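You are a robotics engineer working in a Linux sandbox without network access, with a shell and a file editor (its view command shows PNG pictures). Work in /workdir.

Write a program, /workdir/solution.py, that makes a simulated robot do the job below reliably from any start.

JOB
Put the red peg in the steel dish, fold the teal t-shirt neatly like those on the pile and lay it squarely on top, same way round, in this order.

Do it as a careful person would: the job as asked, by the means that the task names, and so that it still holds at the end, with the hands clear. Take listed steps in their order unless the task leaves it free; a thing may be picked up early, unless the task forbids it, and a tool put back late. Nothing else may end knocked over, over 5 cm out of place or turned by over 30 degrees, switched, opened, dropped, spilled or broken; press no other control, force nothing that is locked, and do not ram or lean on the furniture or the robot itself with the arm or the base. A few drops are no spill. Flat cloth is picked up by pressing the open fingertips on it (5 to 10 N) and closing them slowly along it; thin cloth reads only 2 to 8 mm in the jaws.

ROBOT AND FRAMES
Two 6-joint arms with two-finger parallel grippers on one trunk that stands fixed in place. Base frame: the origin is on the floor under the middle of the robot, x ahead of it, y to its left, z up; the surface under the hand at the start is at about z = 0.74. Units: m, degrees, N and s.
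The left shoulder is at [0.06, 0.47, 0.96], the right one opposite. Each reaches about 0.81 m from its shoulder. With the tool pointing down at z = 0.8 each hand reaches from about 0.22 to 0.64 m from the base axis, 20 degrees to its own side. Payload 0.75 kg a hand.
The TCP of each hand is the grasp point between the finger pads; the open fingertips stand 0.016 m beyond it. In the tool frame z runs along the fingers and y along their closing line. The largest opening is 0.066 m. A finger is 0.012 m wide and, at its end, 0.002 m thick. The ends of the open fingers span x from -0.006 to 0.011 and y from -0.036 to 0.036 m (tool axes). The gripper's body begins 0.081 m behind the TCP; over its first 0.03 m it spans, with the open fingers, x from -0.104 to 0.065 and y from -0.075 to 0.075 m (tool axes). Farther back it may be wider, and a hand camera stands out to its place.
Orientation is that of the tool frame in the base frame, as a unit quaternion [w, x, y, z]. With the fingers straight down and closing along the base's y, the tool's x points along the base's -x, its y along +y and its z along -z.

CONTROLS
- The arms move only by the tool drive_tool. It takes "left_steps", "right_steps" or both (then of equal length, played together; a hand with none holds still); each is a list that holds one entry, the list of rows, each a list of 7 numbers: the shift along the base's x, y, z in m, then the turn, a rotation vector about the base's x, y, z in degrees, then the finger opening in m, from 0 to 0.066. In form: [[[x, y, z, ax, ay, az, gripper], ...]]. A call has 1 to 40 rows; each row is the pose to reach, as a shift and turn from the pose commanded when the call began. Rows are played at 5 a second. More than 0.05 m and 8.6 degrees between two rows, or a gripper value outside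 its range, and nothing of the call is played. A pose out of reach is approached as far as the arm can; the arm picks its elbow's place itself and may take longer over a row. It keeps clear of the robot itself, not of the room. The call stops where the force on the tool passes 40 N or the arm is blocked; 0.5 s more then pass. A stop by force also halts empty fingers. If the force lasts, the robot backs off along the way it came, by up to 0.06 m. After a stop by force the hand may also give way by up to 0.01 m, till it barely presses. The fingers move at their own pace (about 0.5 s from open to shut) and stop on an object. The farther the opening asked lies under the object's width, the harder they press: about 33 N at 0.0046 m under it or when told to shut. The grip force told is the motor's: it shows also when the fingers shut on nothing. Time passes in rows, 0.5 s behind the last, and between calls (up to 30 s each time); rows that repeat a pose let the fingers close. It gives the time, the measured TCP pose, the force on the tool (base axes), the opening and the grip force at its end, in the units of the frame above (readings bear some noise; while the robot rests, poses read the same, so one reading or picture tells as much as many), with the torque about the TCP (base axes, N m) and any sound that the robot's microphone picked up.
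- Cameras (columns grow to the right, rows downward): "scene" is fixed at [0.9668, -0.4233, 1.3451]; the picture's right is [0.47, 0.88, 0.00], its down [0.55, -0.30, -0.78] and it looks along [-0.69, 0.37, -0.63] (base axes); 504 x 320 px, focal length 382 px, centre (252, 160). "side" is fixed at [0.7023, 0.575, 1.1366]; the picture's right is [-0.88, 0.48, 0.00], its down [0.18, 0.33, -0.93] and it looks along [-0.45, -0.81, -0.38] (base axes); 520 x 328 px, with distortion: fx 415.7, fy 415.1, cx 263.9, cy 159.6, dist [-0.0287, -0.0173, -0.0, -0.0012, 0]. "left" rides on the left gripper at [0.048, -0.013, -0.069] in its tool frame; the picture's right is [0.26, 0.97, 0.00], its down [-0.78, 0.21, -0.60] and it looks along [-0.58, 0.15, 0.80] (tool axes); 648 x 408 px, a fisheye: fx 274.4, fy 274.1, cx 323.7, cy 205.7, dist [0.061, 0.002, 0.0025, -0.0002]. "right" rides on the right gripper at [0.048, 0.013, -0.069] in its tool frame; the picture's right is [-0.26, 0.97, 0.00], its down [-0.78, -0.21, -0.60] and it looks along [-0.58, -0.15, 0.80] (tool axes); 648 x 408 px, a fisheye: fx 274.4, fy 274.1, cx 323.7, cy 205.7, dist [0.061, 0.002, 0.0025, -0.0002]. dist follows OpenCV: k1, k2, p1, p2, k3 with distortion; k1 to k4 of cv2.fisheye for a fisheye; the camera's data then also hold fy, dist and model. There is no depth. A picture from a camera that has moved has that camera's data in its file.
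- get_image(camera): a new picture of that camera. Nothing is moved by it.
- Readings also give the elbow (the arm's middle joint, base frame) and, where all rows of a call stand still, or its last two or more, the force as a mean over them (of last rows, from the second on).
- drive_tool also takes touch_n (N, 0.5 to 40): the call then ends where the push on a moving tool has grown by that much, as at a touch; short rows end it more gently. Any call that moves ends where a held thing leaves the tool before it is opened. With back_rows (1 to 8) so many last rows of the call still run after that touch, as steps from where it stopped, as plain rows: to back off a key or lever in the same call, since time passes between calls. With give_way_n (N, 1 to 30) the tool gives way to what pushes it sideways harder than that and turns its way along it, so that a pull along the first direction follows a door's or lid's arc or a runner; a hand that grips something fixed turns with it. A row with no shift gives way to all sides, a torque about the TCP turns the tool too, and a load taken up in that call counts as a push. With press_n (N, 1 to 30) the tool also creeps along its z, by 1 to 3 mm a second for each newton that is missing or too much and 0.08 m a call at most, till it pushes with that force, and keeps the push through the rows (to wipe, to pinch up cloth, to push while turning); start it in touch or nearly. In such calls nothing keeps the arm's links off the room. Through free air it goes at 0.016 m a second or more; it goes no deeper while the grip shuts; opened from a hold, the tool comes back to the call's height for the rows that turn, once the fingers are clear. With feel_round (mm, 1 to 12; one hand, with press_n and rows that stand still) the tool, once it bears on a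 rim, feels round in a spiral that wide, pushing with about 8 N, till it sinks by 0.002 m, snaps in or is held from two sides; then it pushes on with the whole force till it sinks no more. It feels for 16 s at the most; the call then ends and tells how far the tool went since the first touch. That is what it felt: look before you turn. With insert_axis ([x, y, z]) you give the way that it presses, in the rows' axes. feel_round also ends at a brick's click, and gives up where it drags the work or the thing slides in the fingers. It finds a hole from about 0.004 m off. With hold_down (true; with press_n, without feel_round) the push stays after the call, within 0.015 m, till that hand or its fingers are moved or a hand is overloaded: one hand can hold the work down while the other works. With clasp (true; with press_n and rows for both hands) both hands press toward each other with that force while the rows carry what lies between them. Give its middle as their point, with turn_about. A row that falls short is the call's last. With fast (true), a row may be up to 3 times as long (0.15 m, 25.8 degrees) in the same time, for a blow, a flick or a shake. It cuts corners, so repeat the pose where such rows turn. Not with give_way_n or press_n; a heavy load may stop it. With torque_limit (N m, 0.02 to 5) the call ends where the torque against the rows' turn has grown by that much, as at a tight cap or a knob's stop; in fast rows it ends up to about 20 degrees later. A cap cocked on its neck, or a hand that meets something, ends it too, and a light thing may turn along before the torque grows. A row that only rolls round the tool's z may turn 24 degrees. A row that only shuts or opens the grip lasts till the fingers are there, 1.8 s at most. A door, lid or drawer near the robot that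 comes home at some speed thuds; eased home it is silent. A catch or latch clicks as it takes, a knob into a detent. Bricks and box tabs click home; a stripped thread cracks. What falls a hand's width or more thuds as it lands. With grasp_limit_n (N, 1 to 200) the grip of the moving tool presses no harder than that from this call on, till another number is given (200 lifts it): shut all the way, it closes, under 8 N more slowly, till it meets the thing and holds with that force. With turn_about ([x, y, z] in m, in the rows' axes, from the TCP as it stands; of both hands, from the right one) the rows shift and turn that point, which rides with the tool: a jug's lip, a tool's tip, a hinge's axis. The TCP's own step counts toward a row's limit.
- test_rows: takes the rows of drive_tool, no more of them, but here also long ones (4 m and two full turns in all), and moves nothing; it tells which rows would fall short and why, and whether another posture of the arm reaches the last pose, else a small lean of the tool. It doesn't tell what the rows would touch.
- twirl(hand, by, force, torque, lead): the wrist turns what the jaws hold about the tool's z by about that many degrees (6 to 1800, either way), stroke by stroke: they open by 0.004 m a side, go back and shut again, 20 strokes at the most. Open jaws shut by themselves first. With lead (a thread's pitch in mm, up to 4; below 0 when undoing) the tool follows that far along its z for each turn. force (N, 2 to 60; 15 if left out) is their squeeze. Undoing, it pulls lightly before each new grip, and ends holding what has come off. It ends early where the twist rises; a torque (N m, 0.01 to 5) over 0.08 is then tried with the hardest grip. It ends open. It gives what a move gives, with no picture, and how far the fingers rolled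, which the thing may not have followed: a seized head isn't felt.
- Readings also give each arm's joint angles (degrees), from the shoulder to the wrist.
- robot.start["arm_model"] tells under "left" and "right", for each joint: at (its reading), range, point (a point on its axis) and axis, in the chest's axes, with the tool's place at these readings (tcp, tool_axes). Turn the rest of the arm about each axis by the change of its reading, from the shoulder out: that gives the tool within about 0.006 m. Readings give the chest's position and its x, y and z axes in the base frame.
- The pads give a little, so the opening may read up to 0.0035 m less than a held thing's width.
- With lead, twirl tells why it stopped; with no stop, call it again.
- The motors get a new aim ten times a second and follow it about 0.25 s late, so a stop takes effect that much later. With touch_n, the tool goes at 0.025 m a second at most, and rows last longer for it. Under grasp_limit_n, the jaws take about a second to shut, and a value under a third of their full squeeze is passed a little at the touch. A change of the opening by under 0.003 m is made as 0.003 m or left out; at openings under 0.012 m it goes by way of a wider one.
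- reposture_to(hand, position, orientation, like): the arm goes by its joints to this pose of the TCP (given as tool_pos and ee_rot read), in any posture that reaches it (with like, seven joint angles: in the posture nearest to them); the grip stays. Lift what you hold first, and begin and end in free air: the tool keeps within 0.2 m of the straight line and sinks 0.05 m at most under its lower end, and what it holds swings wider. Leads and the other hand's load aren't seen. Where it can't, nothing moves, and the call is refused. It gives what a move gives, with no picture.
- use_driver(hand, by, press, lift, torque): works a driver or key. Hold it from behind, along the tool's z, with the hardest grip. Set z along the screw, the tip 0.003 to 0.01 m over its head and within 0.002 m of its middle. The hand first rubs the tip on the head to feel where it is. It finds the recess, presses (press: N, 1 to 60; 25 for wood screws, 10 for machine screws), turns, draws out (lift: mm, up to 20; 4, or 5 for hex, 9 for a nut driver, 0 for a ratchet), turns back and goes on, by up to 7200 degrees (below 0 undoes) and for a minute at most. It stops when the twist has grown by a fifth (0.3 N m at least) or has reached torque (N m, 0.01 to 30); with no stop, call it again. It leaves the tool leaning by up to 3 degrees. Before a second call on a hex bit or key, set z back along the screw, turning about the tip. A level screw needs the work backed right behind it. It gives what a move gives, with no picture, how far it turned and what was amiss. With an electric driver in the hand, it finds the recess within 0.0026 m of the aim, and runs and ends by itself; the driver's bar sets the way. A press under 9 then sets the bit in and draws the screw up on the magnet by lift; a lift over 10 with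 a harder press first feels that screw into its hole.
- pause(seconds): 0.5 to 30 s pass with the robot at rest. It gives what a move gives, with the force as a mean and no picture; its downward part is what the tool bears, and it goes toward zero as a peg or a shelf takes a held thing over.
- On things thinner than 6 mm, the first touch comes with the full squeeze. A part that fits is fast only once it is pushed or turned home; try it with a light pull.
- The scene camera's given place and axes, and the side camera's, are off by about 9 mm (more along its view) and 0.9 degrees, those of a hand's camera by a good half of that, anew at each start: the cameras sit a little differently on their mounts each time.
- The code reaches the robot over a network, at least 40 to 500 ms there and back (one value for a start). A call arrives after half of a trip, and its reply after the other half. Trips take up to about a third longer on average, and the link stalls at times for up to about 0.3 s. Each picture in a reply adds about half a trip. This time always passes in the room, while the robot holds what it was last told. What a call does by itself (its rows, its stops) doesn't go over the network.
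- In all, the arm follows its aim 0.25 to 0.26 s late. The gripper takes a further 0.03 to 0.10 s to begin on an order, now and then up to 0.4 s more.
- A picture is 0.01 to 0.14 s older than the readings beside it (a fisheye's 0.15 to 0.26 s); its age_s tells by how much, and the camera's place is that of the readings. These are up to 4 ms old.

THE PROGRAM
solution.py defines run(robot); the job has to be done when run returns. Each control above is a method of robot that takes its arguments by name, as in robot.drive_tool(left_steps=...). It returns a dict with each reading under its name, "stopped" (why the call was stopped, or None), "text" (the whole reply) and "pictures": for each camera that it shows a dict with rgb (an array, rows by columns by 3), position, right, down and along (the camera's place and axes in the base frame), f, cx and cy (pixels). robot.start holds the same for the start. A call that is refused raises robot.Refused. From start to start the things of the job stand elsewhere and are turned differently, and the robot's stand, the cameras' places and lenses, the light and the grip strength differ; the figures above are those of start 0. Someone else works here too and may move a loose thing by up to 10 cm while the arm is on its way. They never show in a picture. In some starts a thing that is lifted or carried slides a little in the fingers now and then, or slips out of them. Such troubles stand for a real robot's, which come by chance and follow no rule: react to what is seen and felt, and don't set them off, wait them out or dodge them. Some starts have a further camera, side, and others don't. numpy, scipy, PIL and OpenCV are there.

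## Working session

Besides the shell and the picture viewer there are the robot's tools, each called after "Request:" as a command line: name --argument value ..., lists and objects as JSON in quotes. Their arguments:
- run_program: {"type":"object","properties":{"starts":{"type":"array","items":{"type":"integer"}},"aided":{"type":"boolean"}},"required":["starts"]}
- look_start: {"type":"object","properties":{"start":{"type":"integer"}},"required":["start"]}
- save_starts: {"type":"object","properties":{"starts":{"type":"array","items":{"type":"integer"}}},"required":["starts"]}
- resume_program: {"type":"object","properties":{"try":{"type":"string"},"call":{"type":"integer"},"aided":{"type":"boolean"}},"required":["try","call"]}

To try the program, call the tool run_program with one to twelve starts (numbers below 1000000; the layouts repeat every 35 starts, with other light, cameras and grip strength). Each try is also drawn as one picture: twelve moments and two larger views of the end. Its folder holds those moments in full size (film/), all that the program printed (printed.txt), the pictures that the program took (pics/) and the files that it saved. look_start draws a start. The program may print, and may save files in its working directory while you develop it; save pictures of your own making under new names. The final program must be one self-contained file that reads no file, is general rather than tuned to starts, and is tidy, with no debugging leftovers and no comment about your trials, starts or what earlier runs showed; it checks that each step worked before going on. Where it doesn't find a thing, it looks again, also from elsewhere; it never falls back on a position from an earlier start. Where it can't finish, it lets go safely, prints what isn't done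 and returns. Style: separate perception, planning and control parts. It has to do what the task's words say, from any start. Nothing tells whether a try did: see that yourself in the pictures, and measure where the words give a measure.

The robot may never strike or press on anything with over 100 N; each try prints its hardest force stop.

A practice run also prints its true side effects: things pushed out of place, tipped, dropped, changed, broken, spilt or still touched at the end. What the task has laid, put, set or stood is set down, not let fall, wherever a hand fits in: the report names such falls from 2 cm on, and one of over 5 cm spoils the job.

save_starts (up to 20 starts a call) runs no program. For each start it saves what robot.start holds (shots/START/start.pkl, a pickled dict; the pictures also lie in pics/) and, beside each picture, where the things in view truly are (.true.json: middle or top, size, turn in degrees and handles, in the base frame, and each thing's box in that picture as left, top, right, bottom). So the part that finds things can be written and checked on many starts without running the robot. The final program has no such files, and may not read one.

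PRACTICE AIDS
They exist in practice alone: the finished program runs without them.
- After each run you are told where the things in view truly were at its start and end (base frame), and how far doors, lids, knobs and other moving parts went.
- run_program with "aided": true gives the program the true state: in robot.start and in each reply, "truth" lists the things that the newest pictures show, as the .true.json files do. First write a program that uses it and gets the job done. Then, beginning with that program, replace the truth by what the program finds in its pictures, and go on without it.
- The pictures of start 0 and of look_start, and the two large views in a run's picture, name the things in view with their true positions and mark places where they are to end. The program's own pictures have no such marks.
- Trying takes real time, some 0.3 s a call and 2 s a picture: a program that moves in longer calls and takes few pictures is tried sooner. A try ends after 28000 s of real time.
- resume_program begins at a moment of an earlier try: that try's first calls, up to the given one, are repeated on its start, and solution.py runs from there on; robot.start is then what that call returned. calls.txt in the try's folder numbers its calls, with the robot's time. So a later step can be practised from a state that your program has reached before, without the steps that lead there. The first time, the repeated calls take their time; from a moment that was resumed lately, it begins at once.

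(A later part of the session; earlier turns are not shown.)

```bash
cd /workdir && cat src/00_head.py src/10_see.py src/11_things.py
```

```text
"""Put the red peg in the steel dish, fold the teal t-shirt and lay it on the pile.

Parts: geometry, perception (pictures to outlines), planning (outlines to hand paths),
control (hand paths to robot calls) and the job itself, which checks each step.
"""
from collections import namedtuple

import cv2
import numpy as np
from scipy.ndimage import map_coordinates
from scipy.optimize import least_squares
from scipy.spatial.transform import Rotation

HANDS = ("left", "right")
TABLE = 0.74
OPEN = 0.066


class GiveUp(Exception):
    """The job cannot be carried on."""


# ======================================================================================
# Geometry
# ======================================================================================

Pose = namedtuple("Pose", "tcp axes opening")
FINGERTIP = np.array([0.0043, 0.0, 0.016])


def turn(rotation_vector):
    return Rotation.from_rotvec(rotation_vector, degrees=True).as_matrix()


def turn_between(start, end):
    return Rotation.from_matrix(end @ start.T).as_rotvec(degrees=True)


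def heading(degrees):
    return np.array([np.cos(np.radians(degrees)), np.sin(np.radians(degrees))])


def bearing(vector):
    return np.degrees(np.arctan2(vector[1], vector[0]))


def wrap(degrees, period=360.0):
    return (degrees + period / 2) % period - period / 2


class Frame:
    """A place and a direction on the table: s runs along it and t to its left."""

    def __init__(self, origin, angle):
        self.origin = np.array(origin[:2], float)
        self.angle = float(angle)
        self.along = heading(angle)
        self.across = heading(angle + 90)

    def __call__(self, s, t):
        return self.origin + s * self.along + t * self.across

    def place(self, points):
        return self.origin + np.asarray(points) @ np.array([self.along, self.across])

    def local(self, points):
        return (np.asarray(points)[..., :2] - self.origin) @ np.array([self.along, self.across]).T

    def moved(self, s, t, angle=0.0, pivot=(0.0, 0.0)):
        """This frame turned about one of its own points and shifted along its own axes."""
        centre = self(pivot[0] + s, pivot[1] + t)
        return Frame(centre - Frame((0, 0), self.angle + angle)(*pivot), self.angle + angle)


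def rectangle(s0, s1, t0, t1):
    return np.array([(s0, t0), (s1, t0), (s1, t1), (s0, t1)])


def rounded_rectangle(length, width, radius):
    corners = rectangle(radius - length / 2, length / 2 - radius, radius - width / 2, width / 2 - radius)
    return np.array([corner + radius * heading(180 + 90 * i + angle)
                     for i, corner in enumerate(corners) for angle in range(0, 91, 30)])


def cut(polygon, start, end):
    """The part of a polygon to the left of the line through two points."""
    offset, line = polygon - start, np.subtract(end, start)
    side = line[0] * offset[:, 1] - line[1] * offset[:, 0]
    kept = []
    for a, b, side_a, side_b in zip(polygon, np.roll(polygon, -1, 0), side, np.roll(side, -1)):
        if side_a >= 0:
            kept.append(a)
        if side_a * side_b < 0:
            kept.append(a + (b - a) * side_a / (side_a - side_b))
    return np.array(kept) if len(kept) > 2 else polygon


def outside_by(points, polygon):
    """Signed distance of points from an anticlockwise polygon, positive outside it."""
    edge = np.roll(polygon, -1, 0) - polygon
    offset = points[:, None] - polygon
    share = np.clip((offset * edge).sum(-1) / ((edge * edge).sum(-1) + 1e-12), 0, 1)
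    gap = np.linalg.norm(offset - share[..., None] * edge, axis=-1).min(1)
    straddles = (offset[..., 1] >= 0) != (offset[..., 1] >= edge[:, 1])
    left_of = (edge[:, 0] * offset[..., 1] - edge[:, 1] * offset[..., 0]) * edge[:, 1] > 0
    return np.where((straddles & left_of).sum(1) % 2 == 1, -gap, gap)


class Chain:
    """An arm's kinematics, from the model that the robot gives."""

    JOINTS = [0, 1, 3, 4, 5, 6]

    def __init__(self, start, hand):
        model, chest = start["arm_model"][hand], np.array(start["chest position"])
        self.zero, self.limits, self.points, self.axes = (
            np.array(model[key], float)[self.JOINTS] for key in ("at", "range", "point", "axis"))
        self.points += chest
        self.axes /= np.linalg.norm(self.axes, axis=1, keepdims=True)
        self.tcp = np.array(model["tcp"]) + chest
        self.tool = Rotation.from_matrix(np.array(model["tool_axes"]).T).as_matrix()

    def forward(self, joints):
        """The TCP, the tool's axes and their change (m and rad) for a radian of each joint."""
        rotation, shift, axes, points = np.eye(3), np.zeros(3), [], []
        for axis, point, step in zip(self.axes, self.points, turn(self.axes * (joints - self.zero)[:, None])):
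            axes.append(rotation @ axis)
            points.append(rotation @ point + shift)
            shift = shift + rotation @ (point - step @ point)
            rotation = rotation @ step
        tcp = rotation @ self.tcp + shift
        return tcp, rotation @ self.tool, np.vstack([np.cross(axes, tcp - np.array(points)).T, np.array(axes).T])

    def inverse(self, pose, joints):
        """Joint angles near the given ones for a pose, and by how far they miss it."""
        weight = np.repeat([1.0, 0.2], 3)
        for _ in range(60):
            tcp, axes, jacobian = self.forward(joints)
            miss = np.r_[pose.tcp - tcp, np.radians(turn_between(axes, pose.axes))] * weight
            if np.linalg.norm(miss) < 1e-4:
                break
            jacobian = jacobian * weight[:, None]
            pull = jacobian.T @ miss
            free = np.where(pull > 0, joints < self.limits[:, 1], joints > self.limits[:, 0])
            jacobian = jacobian * free
            damping = 1e-4 + 0.2 * np.linalg.norm(miss)
            step = np.degrees(np.linalg.solve(jacobian.T @ jacobian + damping * np.eye(6), jacobian.T @ miss))
            joints = np.clip(joints + step * min(1, 10 / np.abs(step).max()), *self.limits.T)
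        return joints, np.linalg.norm(miss)


def nudged(pose, change):
    """A pose changed by a shift (m) and a turn (rad)."""
    return Pose(pose.tcp + change[:3], turn(np.degrees(change[3:])) @ pose.axes, pose.opening)


def raised(pose, height):
    return pose._replace(tcp=pose.tcp + [0, 0, height])


def blend(a, b, share):
    return Pose(a.tcp + share * (b.tcp - a.tcp), turn(share * turn_between(a.axes, b.axes)) @ a.axes,
                a.opening + share * (b.opening - a.opening))


# ======================================================================================
# Perception
# ======================================================================================

# A finger's outline near its end, and a hull of all of it, from its inner face (tool axes).
FINGER_EDGES = np.array([[(-0.0145, 0.0037, -0.025), (-0.0005, 0, 0.016)],
                         [(-0.0005, 0, 0.016), (0.009, 0, 0.016)],
                         [(0.009, 0.002, 0.016), (0.0183, 0.0167, -0.025)]])
FINGER_HULLS = (
    np.vstack([FINGER_EDGES.reshape(-1, 3), [(-0.032, 0.008, -0.075), (0.026, 0.03, -0.06), (0.026, 0.006, -0.06)]]),
    np.array([(x, y, z) for x in (-0.02, 0.021) for y, z in
              ((0.012, -0.025), (0.021, -0.024), (0.04, -0.03), (0.052, -0.05), (0.05, -0.08), (0.01, -0.08))]))

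# The right half of a t-shirt's outline, from the middle of its hem to the nape.
HALF_SHIRT = np.array([(0, 0), (0, -0.167), (0.261, -0.167), (0.247, -0.207), (0.338, -0.259), (0.347, -0.253),
                       (0.40, -0.167), (0.438, -0.072), (0.452, -0.054), (0.442, -0.04), (0.437, -0.02), (0.436, 0)])
SHIRT = np.vstack([HALF_SHIRT, HALF_SHIRT[-2:0:-1] * [1, -1]])


class HandEye:
    """How a hand and its camera truly lie, against what the motors tell."""

    # Likely sizes of the joints' offsets and of their sag (degrees), and of the arm's own shift (m).
    SPREADS = [1, 1, 1, 2.5, 2, 2.5] + [0.7, 0.7, 0.7, 1.0] + [0.006] * 3

    def __init__(self):
        self.values = np.zeros(len(self.SPREADS))
        self.mount = np.zeros(3)

    def error(self, jacobian):
        offsets = self.values[:6] + np.r_[0, self.values[6:10], 0] * jacobian[2] / 0.4
        return jacobian @ np.radians(offsets) + np.r_[self.values[10:], 0, 0, 0]


class View:
    """One picture of a hand's fisheye camera."""

    def __init__(self, picture, reading, jacobian, eye):
        self.rgb = picture["rgb"]
        self.reading, self.jacobian, self.eye = reading, jacobian, eye
        self.focal = np.array([picture["f"], picture.get("fy", picture["f"])])
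        self.centre = np.array([picture["cx"], picture["cy"]])
        self.distortion = np.array(picture["dist"][:4])
        self.lens = (np.array(picture["position"]) - reading.tcp) @ reading.axes
        self.lens_axes = np.array([picture[key] for key in ("right", "down", "along")]) @ reading.axes
        self.colour = cv2.GaussianBlur(self.rgb.astype(np.float32), (0, 0), 0.8)
        self._clear = None

    @property
    def pose(self):
        return nudged(self.reading, self.eye.error(self.jacobian))

    def _bend(self, angle):
        return 1 + sum(k * angle ** (2 * i + 2) for i, k in enumerate(self.distortion))

    def pixels_of_tool(self, points):
        ray = (points - self.lens - self.eye.mount) @ self.lens_axes.T
        radius = np.maximum(np.linalg.norm(ray[..., :2], axis=-1, keepdims=True), 1e-9)
        angle = np.minimum(np.arctan2(radius, ray[..., 2:]), 1.9)
        return ray[..., :2] / radius * angle * self._bend(angle) * self.focal + self.centre

    def pixels(self, points):
        pose = self.pose
        return self.pixels_of_tool((points - pose.tcp) @ pose.axes)

    def tool_rays(self, pixels):
        flat = (pixels - self.centre) / self.focal
        bent = np.maximum(np.linalg.norm(flat, axis=-1, keepdims=True), 1e-9)
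        angle = bent
        for _ in range(6):
            angle = bent / self._bend(angle)
        return np.concatenate([flat / bent * np.sin(angle), np.cos(angle)], -1) @ self.lens_axes

    def cast(self, tool_rays):
        """The lens's place and these rays in the base frame."""
        pose = self.pose
        return pose.tcp + pose.axes @ (self.lens + self.eye.mount), tool_rays @ pose.axes.T

    @property
    def clear(self):
        """Mask of the pixels that show neither the own fingers nor the lens's dark rim."""
        if self._clear is None:
            hidden = np.zeros(self.rgb.shape[:2], np.uint8)
            share = np.linspace(0, 1, 7)[:, None, None, None]
            for hull in FINGER_HULLS:
                for side in (-1, 1):
                    corners = (hull + [0, self.reading.opening / 2, 0]) * [1, side, 1]
                    lines = (corners[:, None] * share + corners * (1 - share)).reshape(-1, 3)
                    cv2.fillConvexPoly(hidden, cv2.convexHull(self.pixels_of_tool(lines).astype(np.int32)), 1)
            rows, columns = np.indices(hidden.shape)
            hidden[np.hypot(columns - self.centre[0], rows - self.centre[1]) > 0.48 * hidden.shape[1]] = 1
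            hidden[[0, -1]] = 1
            self._clear = cv2.dilate(hidden, np.ones((11, 11))) == 0
        return self._clear

    def teal(self):
        red, green, blue = np.moveaxis(self.colour, -1, 0)
        return (np.minimum(green, blue) - red) / (green + 12) > 0.2

    def red(self):
        red, green, blue = np.moveaxis(self.colour, -1, 0)
        return (red - np.maximum(green, blue) > 0.26 * (red + 12)) & (green - blue < 0.3 * (red - blue))

    def warm(self):
        red, _, blue = np.moveaxis(self.colour, -1, 0)
        return red - blue > 0.33 * (red + 12)

    def glints(self):
        """How far each pixel is on a thin, bright and colourless line (0 to 1)."""
        light = np.log(self.colour.mean(-1) + 10)
        ridge = cv2.morphologyEx(light, cv2.MORPH_TOPHAT, cv2.getStructuringElement(cv2.MORPH_ELLIPSE, (11, 11)))
        coloured = cv2.dilate((self.warm() | self.teal()).astype(np.uint8), np.ones((7, 7))) > 0
        return np.where(coloured, 0, np.clip(ridge / 0.15 - 0.3, 0, 1))

    def border(self, mask, count=300):
        """Rays (tool axes) through the border of a mask's large blobs, where nothing hides it."""
        contours = cv2.findContours(mask.astype(np.uint8), cv2.RETR_EXTERNAL, cv2.CHAIN_APPROX_NONE)[0]
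        points = np.vstack([c[:, 0] for c in contours if cv2.contourArea(c) > 300] + [np.zeros((0, 2), int)])
        value = self.colour.max(-1)
        robot = (value < 0.45 * np.median(value[self.clear])) & ~mask
        robot = cv2.dilate(cv2.morphologyEx(robot.astype(np.uint8), cv2.MORPH_OPEN, np.ones((7, 7))), np.ones((9, 9)))
        points = points[(self.clear & (robot == 0))[points[:, 1], points[:, 0]]]
        rays = self.tool_rays(points.astype(float))
        rays = rays[self.cast(rays)[1][:, 2] < -0.25]
        return rays[::max(1, len(rays) // count)]

    def sample(self, image, points):
        """An image's values at points of the room, and whether each is in plain sight."""
        pixel = np.round(self.pixels(points)).astype(int)
        column = np.clip(pixel[..., 0], 0, image.shape[1] - 1)
        row = np.clip(pixel[..., 1], 0, image.shape[0] - 1)
        return image[row, column], self.clear[row, column]


def on_level(lens, rays, z):
    return lens[:2] + rays[..., :2] * (z - lens[2]) / np.minimum(rays[..., 2:], -0.05)


def lifted(points, z):
    return np.concatenate([points, np.full_like(points[..., :1], z)], -1)


def find_mount(views):
    """The camera's offset on its hand, from where the open fingers show against the brighter room."""
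    view = views[0]
    light = np.log(np.max([v.colour.max(-1) for v in views], 0) + 10)
    share = np.linspace(0.08, 0.92, 12)[:, None]
    points, normals = [], []
    for side in (-1, 1):
        edges = (FINGER_EDGES + [0, view.reading.opening / 2, 0]) * [1, side, 1]
        inside = view.pixels_of_tool(edges.mean((0, 1)))
        for start, end in edges:
            points.append(start + share * (end - start))
            pixel = view.pixels_of_tool(points[-1])
            normal = np.gradient(pixel, axis=0)[:, ::-1] * [1, -1]
            normal *= np.sign(((pixel - inside) * normal).sum(1, keepdims=True))
            normals.append(normal / np.linalg.norm(normal, axis=1, keepdims=True))
    points, normals = np.vstack(points), np.vstack(normals)
    grid = np.indices((9, 9, 9)).reshape(3, -1).T - 4
    offset = np.zeros(3)
    for step, reach in ((0.0025, 5.0), (0.001, 2.5), (0.0004, 1.5)):
        offsets = offset + grid * step
        pixel = view.pixels_of_tool(points - offsets[:, None])
        outer, inner = (map_coordinates(light, np.moveaxis((pixel + k * normals)[..., ::-1], -1, 0), order=1,
                                        mode="nearest") for k in (reach, -reach))
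        score = np.clip(outer - inner, -0.6, 0.6).mean(1) - 160 * (offsets ** 2).sum(1)
        offset = offsets[score.argmax()]
    return view.eye.mount + offset


class Plan:
    """A grid over the table, on which what several views show is put together."""

    def __init__(self, frame=Frame((0, 0), 0), s=(0.1, 0.86), t=(-0.7, 0.6), cell=0.004):
        self.frame, self.cell = frame, cell
        self.local = np.stack(np.meshgrid(np.arange(*s, cell), np.arange(*t, cell), indexing="ij"), -1)
        self.points = frame.place(self.local)

    def votes(self, views, masks, z):
        """From 1 where all views show their mask to -1 where none does; 0 where unseen."""
        total, weight = np.zeros((2, *self.points.shape[:2]))
        points = lifted(self.points, z)
        for view, mask in zip(views, masks):
            hit, seen = view.sample(mask, points)
            ray = points - view.cast(np.zeros(3))[0]
            share = seen * (np.abs(ray[..., 2]) / np.linalg.norm(ray, axis=-1)) ** 4
            total += share * (2.0 * hit - 1)
            weight += share
        return (total / (weight + 0.01)).astype(np.float32)

    def disc(self, radius):
        return cv2.getStructuringElement(cv2.MORPH_ELLIPSE, (2 * round(radius / self.cell) + 1,) * 2)

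    def stamp(self, polygon, angle, line=0.0):
        """A polygon, or its edge as a line so wide, drawn round the middle of a kernel that sums to 1."""
        half = int((np.linalg.norm(polygon, axis=1).max() + line) / self.cell) + 2
        kernel = np.zeros((2 * half + 1,) * 2, np.float32)
        corners = Frame((0, 0), angle - self.frame.angle).place(polygon) / self.cell + half
        corners = [np.round(16 * corners[:, ::-1]).astype(np.int32)]
        if line:
            cv2.polylines(kernel, corners, True, 1, round(line / self.cell), shift=4)
        else:
            cv2.fillPoly(kernel, corners, 1, shift=4)
        return kernel / kernel.sum()

    def best(self, scores_at, angles):
        """The frame with the highest score among all cells and angles, and that score."""
        best = (None, -np.inf)
        for angle in angles:
            scores = scores_at(angle)
            cell = np.unravel_index(scores.argmax(), scores.shape)
            if scores[cell] > best[1]:
                best = (Frame(self.points[cell], angle), float(scores[cell]))
        return best

    def best_match(self, votes, polygon, angles):
        """The frame in which a polygon covers the votes best."""
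        middle = (polygon.max(0) + polygon.min(0)) / 2
        frame, _ = self.best(lambda angle: mean_under(self.stamp(polygon - middle, angle), votes), angles)
        return frame.moved(*-middle)


def mean_under(kernel, grid):
    return cv2.filter2D(grid, -1, kernel, borderType=cv2.BORDER_CONSTANT)


def plan_round(spot, reach, cell):
    return Plan(Frame(spot, 0), (-reach, reach), (-reach, reach), cell)


def misses(view, rays, frame, polygon, height=0.0, base=TABLE):
    """By about how many pixels rays pass outside the silhouette of a polygon of some height."""
    lens, rays = view.cast(rays)
    levels = (0.002,) if height == 0 else np.linspace(0.002, height - 0.002, 2 + int(height / 0.02))
    gap = np.min([outside_by(frame.local(on_level(lens, rays, base + z)), polygon) for z in levels], 0)
    return gap * view.focal[0] * np.abs(rays[:, 2]) ** 1.5 / (lens[2] - base)


def fit(errors, spreads, widths=(12, 4, 1.5)):
    """Values near zero (within their spreads) that make most of the pixel errors small."""
    spreads = np.array(spreads, float)
    values = np.zeros(len(spreads))
    for width in widths:
        def residuals(x):
            error = errors(x * spreads)
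            return np.r_[0.3 * np.sign(error) * np.sqrt(np.log1p((error / width) ** 2)) * 1.5, x]
        values = least_squares(residuals, values, diff_step=None, max_nfev=25, xtol=1e-3, ftol=1e-4).x
    return values * spreads


def calibrate(views, eyes):
    """Find the spread-out shirt and both hands' errors together; gives it and the fit's quality."""
    masks = [view.teal() for view in views]
    plan = Plan()
    guess = plan.best_match(plan.votes(views, masks, TABLE), SHIRT, range(-180, 180, 6))
    borders = [view.border(mask, 120) for view, mask in zip(views, masks)]

    def adopt(x):
        for eye, values in zip(eyes, np.split(x[4:], len(eyes))):
            eye.values = values
        return guess.moved(x[0], x[1], x[2], (0.22, 0)), 1 + x[3]

    def errors(x):
        frame, scale = adopt(x)
        return np.concatenate([misses(v, b, frame, SHIRT * scale) for v, b in zip(views, borders)])

    x = fit(errors, [0.05, 0.05, 10, 0.01] + HandEye.SPREADS * len(eyes))
    return Garment(*adopt(x)), np.mean(np.abs(errors(x)) < 2.5)


class Garment:
    """The shirt as it lies: its frame (at the middle of the hem, toward the collar) and its folds.

    A fold is told by where it passes the two ends of the part that is left: "left" and "right" by
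    their t at the hem and at the shoulder, "waist" by its s at the right and at the left.
    """

    def __init__(self, frame, scale, folds=None):
        self.frame, self.scale, self.folds = frame, scale, dict(folds or {})
        self.length = SHIRT[:, 0].max() * scale

    def but(self, frame=None, **folds):
        return Garment(frame or self.frame, self.scale, {**self.folds, **folds})

    def folded(self, width, length):
        """This shirt as it lies when it is folded to a size."""
        return self.but(left=np.full(2, width / 2), right=np.full(2, -width / 2), waist=np.full(2, self.length - length))

    @property
    def width(self):
        return np.mean(self.folds["left"] - self.folds["right"])

    @property
    def folded_length(self):
        return self.length - np.mean(self.folds["waist"])

    @property
    def middle(self):
        """The frame at the middle of the folded shirt."""
        return self.frame.moved(self.length - self.folded_length / 2, np.mean([self.folds["left"], self.folds["right"]]))

    @property
    def thickness(self):
        return (0.0, 0.010, 0.012, 0.028)[len(self.folds)]

    @property
    def outline(self):
        outline = SHIRT * self.scale
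        for name, (a, b) in self.folds.items():
            line = {"left": ((self.length, b), (0, a)), "right": ((0, a), (self.length, b)),
                    "waist": ((b, 0.1), (a, -0.1))}[name]
            outline = cut(outline, *line)
        return outline


def align(views, guess, near=None, reach=0.03, slack=0.015, base=TABLE, radius=0.1, swivel=2):
    """Fit a garment to what the views show, or only round one of its points; gives it and the fit's quality."""
    pivot = guess.outline.mean(0) if near is None else np.array(near)
    borders = []
    for view in views:
        rays = view.border(view.teal(), 600)
        if near is not None:
            rays = rays[np.linalg.norm(guess.frame.local(on_level(*view.cast(rays), base)) - pivot, axis=1) < radius]
        borders.append(rays[::max(1, len(rays) // 200)])
    if sum(map(len, borders)) < 20:
        return guess, 0.0

    def adopt(x):
        folds = {name: fold + x[3 + 2 * i:5 + 2 * i] for i, (name, fold) in enumerate(guess.folds.items())}
        return guess.but(guess.frame.moved(*x[:3], pivot), **folds)

    def errors(x):
        shirt = adopt(x)
        outline = shirt.outline
        return np.concatenate([misses(view, rays, shirt.frame, outline, shirt.thickness, base)
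                               for view, rays in zip(views, borders)])

    spreads = [reach, reach, 8 if near is None else swivel] + [slack] * 2 * len(guess.folds)
    x = fit(errors, spreads, (15, 5, 2) if near is None else (25, 8, 4))
    return adopt(x), np.mean(np.abs(errors(x)) < (4 if near is None else 8))


def search(views, guess, angles=range(-30, 31, 3)):
    """Find a garment anywhere on the table, turned about as guessed."""
    plan = Plan()
    votes = plan.votes(views, [view.teal() for view in views], TABLE + guess.thickness / 2)
    frame = plan.best_match(votes, guess.outline, [guess.frame.angle + angle for angle in angles])
    return align(views, guess.but(frame))


PEG_LENGTH, PEG_HEIGHT = 0.08, 0.016
DISH_RIM = rounded_rectangle(0.127, 0.097, 0.02)
DISH_HEIGHT = 0.027


def find_peg(views, near=None, floor=TABLE):
    """The frame of a red blob of the peg's size that is no part of a larger thing, or None."""
    plan = Plan(cell=0.002) if near is None else plan_round(near, 0.18, 0.0015)
    z = floor + PEG_HEIGHT / 2
    red = plan.votes(views, [view.red() for view in views], z) > 0.05
    warm = plan.votes(views, [view.warm() for view in views], z) > 0.05
    count, labels = cv2.connectedComponents(cv2.morphologyEx(red.astype(np.uint8), cv2.MORPH_CLOSE, plan.disc(0.008)))
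    found = []
    for label in range(1, count):
        blob = (labels == label).astype(np.uint8)
        points = plan.points[blob > 0]
        if len(points) * plan.cell ** 2 < 0.0004:
            continue
        frame = Frame(points.mean(0), bearing(np.linalg.svd(points - points.mean(0), full_matrices=False)[2][0]))
        low, high = np.percentile(frame.local(points), (1, 99), axis=0)
        length, width = high - low
        crowd = warm[cv2.dilate(blob, plan.disc(0.018)) > cv2.dilate(blob, plan.disc(0.008))].mean()
        if 0.05 < length < 0.11 and width < 0.035 and crowd < 0.25:
            found.append((abs(length - PEG_LENGTH) + 0.2 * crowd, frame.moved(*(low + high) / 2)))
    return min(found, key=lambda pair: pair[0])[1] if found else None


def find_dish(views, near=None):
    """The frame of the steel dish, by its gleaming rim, or None."""
    plan = Plan(cell=0.003) if near is None else plan_round(near, 0.2, 0.0015)
    z = TABLE + DISH_HEIGHT
    seen = plan.votes(views, [view.clear for view in views], z)
    gleam = cv2.GaussianBlur(plan.votes(views, [view.glints() for view in views], z) + seen, (0, 0), 1.0) / 2
    frame, score = plan.best(lambda angle: mean_under(plan.stamp(DISH_RIM, angle, 0.003), gleam)
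                             - mean_under(plan.stamp(DISH_RIM * 1.3, angle, 0.006), gleam), range(0, 180, 4))
    find_dish.score = score
    return frame if score > 0.15 else None


class Pile:
    """The pile's top shirt, as a folded garment, and the level that it offers."""

    def __init__(self, shirt, top):
        self.shirt, self.top = shirt, top


def find_pile(views, scale, known=None):
    """Find the pile and measure its shirts, or find a known pile again; None if it is not seen."""
    masks = [view.warm() for view in views]
    shirt = Garment(None, scale).folded(0.19 * scale, 0.23 * scale) if known is None else known.shirt
    height = 0.06 if known is None else known.top - TABLE
    plan = Plan()
    angles = range(-180, 180, 4) if known is None else shirt.frame.angle + np.arange(-32, 33, 4)
    guess = plan.best_match(plan.votes(views, masks, TABLE + height - 0.01), shirt.outline, angles)
    middle = shirt.outline.mean(0)
    borders = []
    for view, mask in zip(views, masks):
        rays = view.border(mask, 600)
        rays = rays[outside_by(guess.local(on_level(*view.cast(rays), TABLE + height / 2)), shirt.outline) < 0.06]
        borders.append(rays[::max(1, len(rays) // 120)])
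    if sum(map(len, borders)) < 40:
        return None

    def adopt(x, frame):
        sized = shirt.folded(shirt.width + x[3], shirt.folded_length + x[4])
        return Pile(sized.but(frame.moved(*x[:3], middle)), TABLE + height + x[5])

    def errors(x, frame):
        pile = adopt(x, frame)
        return np.concatenate([misses(view, rays, pile.shirt.frame, pile.shirt.outline, pile.top - TABLE)
                               for view, rays in zip(views, borders)])

    spreads = [0.03, 0.03, 8] + ([0.01, 0.01, 0.015] if known is None else [0.001] * 3)
    fits = []
    for angle in (0, 180) if known is None else (0,):
        frame = guess.moved(0, 0, angle, (shirt.length - shirt.folded_length / 2, 0))
        x = fit(lambda x: errors(x, frame), spreads, (10, 4))
        fits.append((np.mean(1 / (1 + (errors(x, frame) / 3) ** 2)), adopt(x, frame)))
    quality, pile = max(fits, key=lambda pair: pair[0])
    find_pile.score = [round(f[0], 2) for f in fits]
    return pile if quality > 0.4 else None
```

```bash
cd /workdir && cat src/20_plan.py src/30_ctl.py
```

```text
# ======================================================================================
# Planning
# ======================================================================================

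SHOULDERS = {"left": np.array([0.06, 0.47, 0.96]), "right": np.array([0.06, -0.47, 0.96])}
# The arm's links, its elbow's lowest place from the shoulder (out, up) and the front edge of the base (x, z).
FOREARM, STRETCH, HAND_LENGTH = 0.299, 0.58, 0.194
LOW_ELBOW = (0.284, 0.115)
BASE_EDGE = (0.168, 0.905)
GRIPPER_BODY = np.array([(x, side * y, z) for x, y in ((-0.104, 0.04), (-0.03, 0.075), (0.065, 0.075))
                         for side in (-1, 1) for z in (-0.081, -0.111)])


def overreach(hand, pose):
    """By how far a pose lies beyond the arm's easy reach."""
    wrist = pose.tcp - HAND_LENGTH * pose.axes[:, 2] - SHOULDERS[hand]
    drop = max(LOW_ELBOW[1] - wrist[2] + 0.012, 0)
    return max(np.linalg.norm(wrist) - STRETCH, np.hypot(np.hypot(*wrist[:2]) - LOW_ELBOW[0], drop) - FOREARM)


def meets_base(pose):
    corners = pose.tcp + GRIPPER_BODY @ pose.axes.T
    return ((corners[:, 0] < BASE_EDGE[0]) & (corners[:, 2] < BASE_EDGE[1])).any()


def tip_pose(spot, height, axes, opening):
    """The pose with the fingertips over a spot and the lowest of them so high above the table."""
    rise = 0.005 * abs(axes[2, 0]) + opening / 2 * abs(axes[2, 1])
    return Pose(np.r_[spot, TABLE + height + rise] - axes @ FINGERTIP, axes, opening)


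def tool_axes(yaw, tilt=0.0, lean=0.0):
    """Fingers down, with the camera facing yaw; tilt swings them that way and lean to the left of it."""
    return Rotation.from_euler("ZYX", [yaw, -tilt, lean], degrees=True).as_matrix() @ np.diag([-1.0, 1.0, -1.0])


def hand_pose(spot, height, yaw, tilt=0.0, lean=0.0, opening=OPEN):
    return tip_pose(spot, height, tool_axes(yaw, tilt, lean), opening)


def reaching_pose(hand, spot, height, axes, opening=0.0):
    """Like tip_pose, but slanted as far as is needed to reach the spot or to keep off the base."""
    away = heading(bearing(spot - SHOULDERS[hand][:2]))
    pose = tip_pose(spot, height, axes, opening)
    for _ in range(32):
        if overreach(hand, pose) > 0:
            slant = [away[1], -away[0], 0]
        elif meets_base(pose):
            slant = [0, 1, 0]
        else:
            break
        pose = tip_pose(spot, height, turn(slant) @ pose.axes, opening)
    return pose


def look_pose(hand, spot, yaw=0.0, height=0.3, opening=OPEN):
    """A pose from which the hand's camera shows the surroundings of a spot."""
    spot = np.array(spot) - 0.05 * height * heading(yaw)
    while overreach(hand, hand_pose(spot, height, yaw, -8)) > 0:
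        spot = spot - 0.005 * heading(bearing(spot - SHOULDERS[hand][:2]))
    while meets_base(hand_pose(spot, height, yaw, -8)):
        spot = spot + [0.005, 0]
    return hand_pose(spot, height, yaw, -8, opening=opening)


def wrist_roll(hand, pose):
    """The last joint's angle for a pose with the fingers about straight down."""
    wrist = pose.tcp - HAND_LENGTH * pose.axes[:, 2] - SHOULDERS[hand]
    return wrap(bearing(-pose.axes[:, 0]) - bearing(wrist))


def free_path(hand, start, end):
    """A way through free air on which the wrist does not roll past its stop, and a moment's rest."""
    half = blend(start, end, 0.5)
    if abs(wrap(wrist_roll(hand, half) - (wrist_roll(hand, start) + wrist_roll(hand, end)) / 2)) > 90:
        half = half._replace(axes=half.axes @ turn([0, 0, 180]))
    return [half, end, end, end]


def against_drift(hand, path):
    """A path offset for how a pressing hand drifts outward, creeps along its fingers and lags by friction."""
    tips = np.array([pose.tcp[:2] for pose in path])
    steps = np.diff(tips, axis=0, prepend=tips[:1])
    offsets = []
    for pose, tip, step in zip(path, tips, steps):
        reach = tip - SHOULDERS[hand][:2]
        offsets.append(0.004 * step / (np.linalg.norm(step) + 0.0005) - 0.016 * reach
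                       - 0.065 * (reach @ reach) * pose.axes[:2, 2])
    return [pose._replace(tcp=pose.tcp + np.r_[offset, 0]) for pose, offset in zip(path, offsets)]


def slide_paths(start, end, spots, yaws, height):
    """Paths of fingertips that press on cloth and take it from one frame to another."""
    pivot = np.mean(list(spots.values()), 0)
    angle = wrap(end.angle - start.angle)
    shift = start.local(end(*pivot)) - pivot
    shares = np.linspace(0, 1, 1 + int(max(2, np.linalg.norm(shift) / 0.02, abs(angle) / 5.5)))
    frames = [start.moved(*shift * share, angle * share, pivot) for share in shares]
    return {hand: [reaching_pose(hand, frame(*(spot + 0.02 * share * (spot - pivot))), height,
                                 tool_axes(yaws[hand] + angle * share)) for frame, share in zip(frames, shares)]
            for hand, spot in spots.items()}


class EdgeGrip:
    """A pinch across the cloth's edge: one finger pins the cloth, the other sweeps the edge against it.

    The camera faces along the edge, to the left (facing 1) or the right (-1) of the inward direction.
    """

    def __init__(self, hand, edge, inward, facing, bite, tilt=0.0, level=0.0, lean=0.0, sweep=0.015):
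        self.hand, self.edge, self.inward, self.facing = hand, np.array(edge), inward, facing
        self.level, self.lean, self.opening = level, lean, min(bite + sweep, OPEN)
        self.spot = self.edge + bite * heading(inward)
        self.tilt = tilt
        while 0 <= self.tilt < 24 and overreach(hand, self.at_edge(0.0)) > 0:
            self.tilt += 1

    def axes(self, tilt, lean, twist=0.0):
        """A positive lean points the fingers inward."""
        return tool_axes(self.inward + twist + 90 * self.facing, tilt, -self.facing * lean)

    def at_edge(self, height, shut=0.0):
        opening = self.opening * (1 - shut)
        return tip_pose(self.spot - opening / 2 * heading(self.inward), self.level + height,
                        self.axes(self.tilt, self.lean), opening)

    def carry(self, points, leans, twists=0.0, tilts=0.0):
        """Poses through points (x, y, height), the lean and the twist changing evenly between two values."""
        angles = (np.linspace(*np.broadcast_to(pair, 2), len(points)) for pair in (tilts, leans, twists))
        return [reaching_pose(self.hand, point[:2], point[2], self.axes(*angle))
                for point, *angle in zip(np.array(points), *angles)]


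def arch(start, end, rise, heights):
    """Points on half an ellipse from one spot to another."""
    angles = np.linspace(0, np.pi, 13)[1:]
    shares = (1 - np.cos(angles)) / 2
    lift = rise * np.linalg.norm(end - start) / 2 * np.sin(angles)
    return np.c_[start + shares[:, None] * (end - start), np.interp(shares, (0, 1), heights) + lift]


def descent(start, end, heights, sag):
    """Points from over one spot down to another, on a quarter ellipse or, with a sag of 1, on its chord."""
    shares = np.linspace(0, 1, 11)
    forward = np.sin(shares * np.pi / 2) * (1 - sag) + shares * sag
    down = (1 - np.cos(shares * np.pi / 2)) * (1 - sag) + shares * sag
    return np.c_[start + forward[:, None] * (end - start), np.interp(down, (0, 1), heights)]


def release_path(hand, pose, direction, opening, comb):
    """Open a little, comb the cloth's edge flat along a direction and rise."""
    tip = pose.tcp + pose.axes @ FINGERTIP
    height = tip[2] - TABLE - 0.005 * abs(pose.axes[2, 0])
    steps = [(0, 0)] * 3 + [(comb * share, 0) for share in (1 / 3, 2 / 3, 1)] + [(comb, 0.025), (comb, 0.06)]
    return [reaching_pose(hand, tip[:2] + along * direction, height + up, pose.axes, opening) for along, up in steps]


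# ======================================================================================
# Control
# ======================================================================================

class Arm:
    """One arm: where it is, where it is aimed, and what must be commanded to get it there."""

    # The joints trail their command by about this much (degrees), as their friction holds them back.
    LAG = np.array([0.25, 1.1, 0.9, 0.7, 0.6, 0.5])
    # A pressing hand stays behind its command by this much (m) times the square of its reach (m).
    GIVE = 0.065

    def __init__(self, hand, start):
        self.hand = hand
        self.chain = Chain(start, hand)
        self.eye = HandEye()
        self.read(start)
        self.lag = np.zeros(6)
        self.sent = self.reading
        self.stay()

    def read(self, reply):
        w, x, y, z = reply[self.hand + "_ee_rot"]
        self.reading = Pose(np.array(reply[self.hand + "_tool_pos"], float),
                            Rotation.from_quat([x, y, z, w]).as_matrix(),
                            float(np.clip(reply[self.hand + "_width"], 0, OPEN)))
        self.joints = np.array(reply[self.hand + "_joint angles"], float)[Chain.JOINTS]
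        self.jacobian = self.chain.forward(self.joints)[2]
        self.force = np.array(reply[self.hand + "_wrist_force"])

    @property
    def pose(self):
        return nudged(self.reading, self.eye.error(self.jacobian))

    @property
    def tip(self):
        pose = self.pose
        return pose.tcp + pose.axes @ FINGERTIP

    def stay(self, opening=None):
        """Aim at where the hand is."""
        self.aim = self.pose._replace(opening=self.reading.opening if opening is None else opening)
        self.aim_joints, self.aim_jacobian = self.joints, self.jacobian

    def command_for(self, pose):
        """Aim at the next pose; gives the command that makes up for the arm's errors and friction."""
        told = nudged(pose, -self.eye.error(self.aim_jacobian))
        joints = self.chain.inverse(told, self.aim_joints)[0]
        self.lag = np.clip(self.lag + 2 * (joints - self.aim_joints), -self.LAG, self.LAG)
        self.aim, self.aim_joints, self.aim_jacobian = pose, joints, self.chain.forward(joints)[2]
        return nudged(pose, self.aim_jacobian @ np.radians(self.lag) - self.eye.error(self.aim_jacobian))

    def rows_for(self, poses):
        origin, rows = self.sent, []
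        for pose in poses:
            command = self.command_for(pose)
            shift, twist = command.tcp - self.sent.tcp, turn_between(self.sent.axes, command.axes)
            shift *= min(1, 0.049 / (np.linalg.norm(shift) + 1e-9))
            twist *= min(1, 8.4 / (np.linalg.norm(twist) + 1e-9))
            self.sent = nudged(self.sent, np.r_[shift, np.radians(twist)])
            rows.append([*map(float, self.sent.tcp - origin.tcp), *map(float, turn_between(origin.axes, self.sent.axes)),
                         float(np.clip(pose.opening, 0, OPEN))])
        return rows

    def learn(self, share):
        """Let later commands make up for a share of what the hand has missed its command by."""
        felt = nudged(self.reading, self.aim_jacobian @ np.radians(self.lag))
        miss = np.r_[felt.tcp - self.sent.tcp, np.radians(turn_between(self.sent.axes, felt.axes))]
        self.sent = nudged(self.sent, share * miss)

    def note_press(self):
        """Take in that pressing has carried the command on, beyond what the fingers touch."""
        along = self.sent.axes[:, 2]
        depth = self.GIVE * self.jacobian[2, 1] ** 2
        self.sent = self.sent._replace(tcp=self.sent.tcp + along * (depth - (self.sent.tcp - self.reading.tcp) @ along))


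class Rig:
    """Both arms and their cameras."""

    def __init__(self, robot):
        self.robot = robot
        self.arms = {hand: Arm(hand, robot.start) for hand in HANDS}

    def __getitem__(self, hand):
        return self.arms[hand]

    def _note(self, reply):
        self.reply = reply
        for arm in self.arms.values():
            arm.read(reply)

    def view(self, hand, reply=None):
        reply = reply or self.robot.get_image(camera=hand)
        self.shown = reply
        arm = self[hand]
        return View(reply["pictures"][hand], arm.reading, arm.jacobian, arm.eye)

    def go(self, poses):
        """Take hands to poses through free air."""
        return self.move({hand: free_path(hand, self[hand].aim, pose) for hand, pose in poses.items()})

    def look(self, poses):
        """Take hands to poses and give what their cameras show there."""
        self.go(poses)
        return [self.view(hand) for hand in poses]

    def move(self, paths, step=0.045, twist=8.0, trust=0.6, **options):
        """Move hands together along lists of poses of equal length; tells whether they got through."""
        paths = {hand: [self[hand].aim] + (path if isinstance(path, list) else [path]) for hand, path in paths.items()}
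        poses = {hand: [] for hand in paths}
        for legs in zip(*(zip(path, path[1:]) for path in paths.values())):
            count = int(np.ceil(max(1, *(np.linalg.norm(b.tcp - a.tcp) / step for a, b in legs),
                                    *(np.linalg.norm(turn_between(a.axes, b.axes)) / twist for a, b in legs)) - 1e-6))
            for hand, (a, b) in zip(paths, legs):
                poses[hand] += [blend(a, b, (k + 1) / count) for k in range(count)]
        for first in range(0, len(poses[next(iter(poses))]), 40):
            steps = {hand + "_steps": [self[hand].rows_for(poses[hand][first:first + 40])] for hand in poses}
            self._note(self.robot.drive_tool(**steps, **options))
            halted = bool(self.reply["stopped"]) or "out of reach" in self.reply["text"]
            for hand in poses:
                if halted:
                    self[hand].stay(self[hand].aim.opening)
                    self[hand].learn(1.0)
                elif "press_n" in options:
                    self[hand].note_press()
                else:
                    self[hand].learn(trust)
            if halted:
                return False
        return True

    def press_along(self, paths, force=7.0):
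        """Come down to the paths' first poses, then follow the paths with a steady push."""
        self.move({hand: raised(path[0], 0.012) for hand, path in paths.items()})
        self.move({hand: path[0] for hand, path in paths.items()}, step=0.01, trust=0.0)
        return self.move({hand: [path[0]] + against_drift(hand, [path[0]] * 3 + path) for hand, path in paths.items()},
                         press_n=force)

    def rise(self, hands, height, opening=None):
        """Lift hands straight up, with the same opening or another."""
        aims = {hand: self[hand].aim if opening is None else self[hand].aim._replace(opening=opening) for hand in hands}
        return self.move({hand: raised(aim, height) for hand, aim in aims.items()}, step=0.03, trust=0.9)

    def holds_cloth(self, hand):
        return 0.0008 < self[hand].reading.opening < 0.02
```

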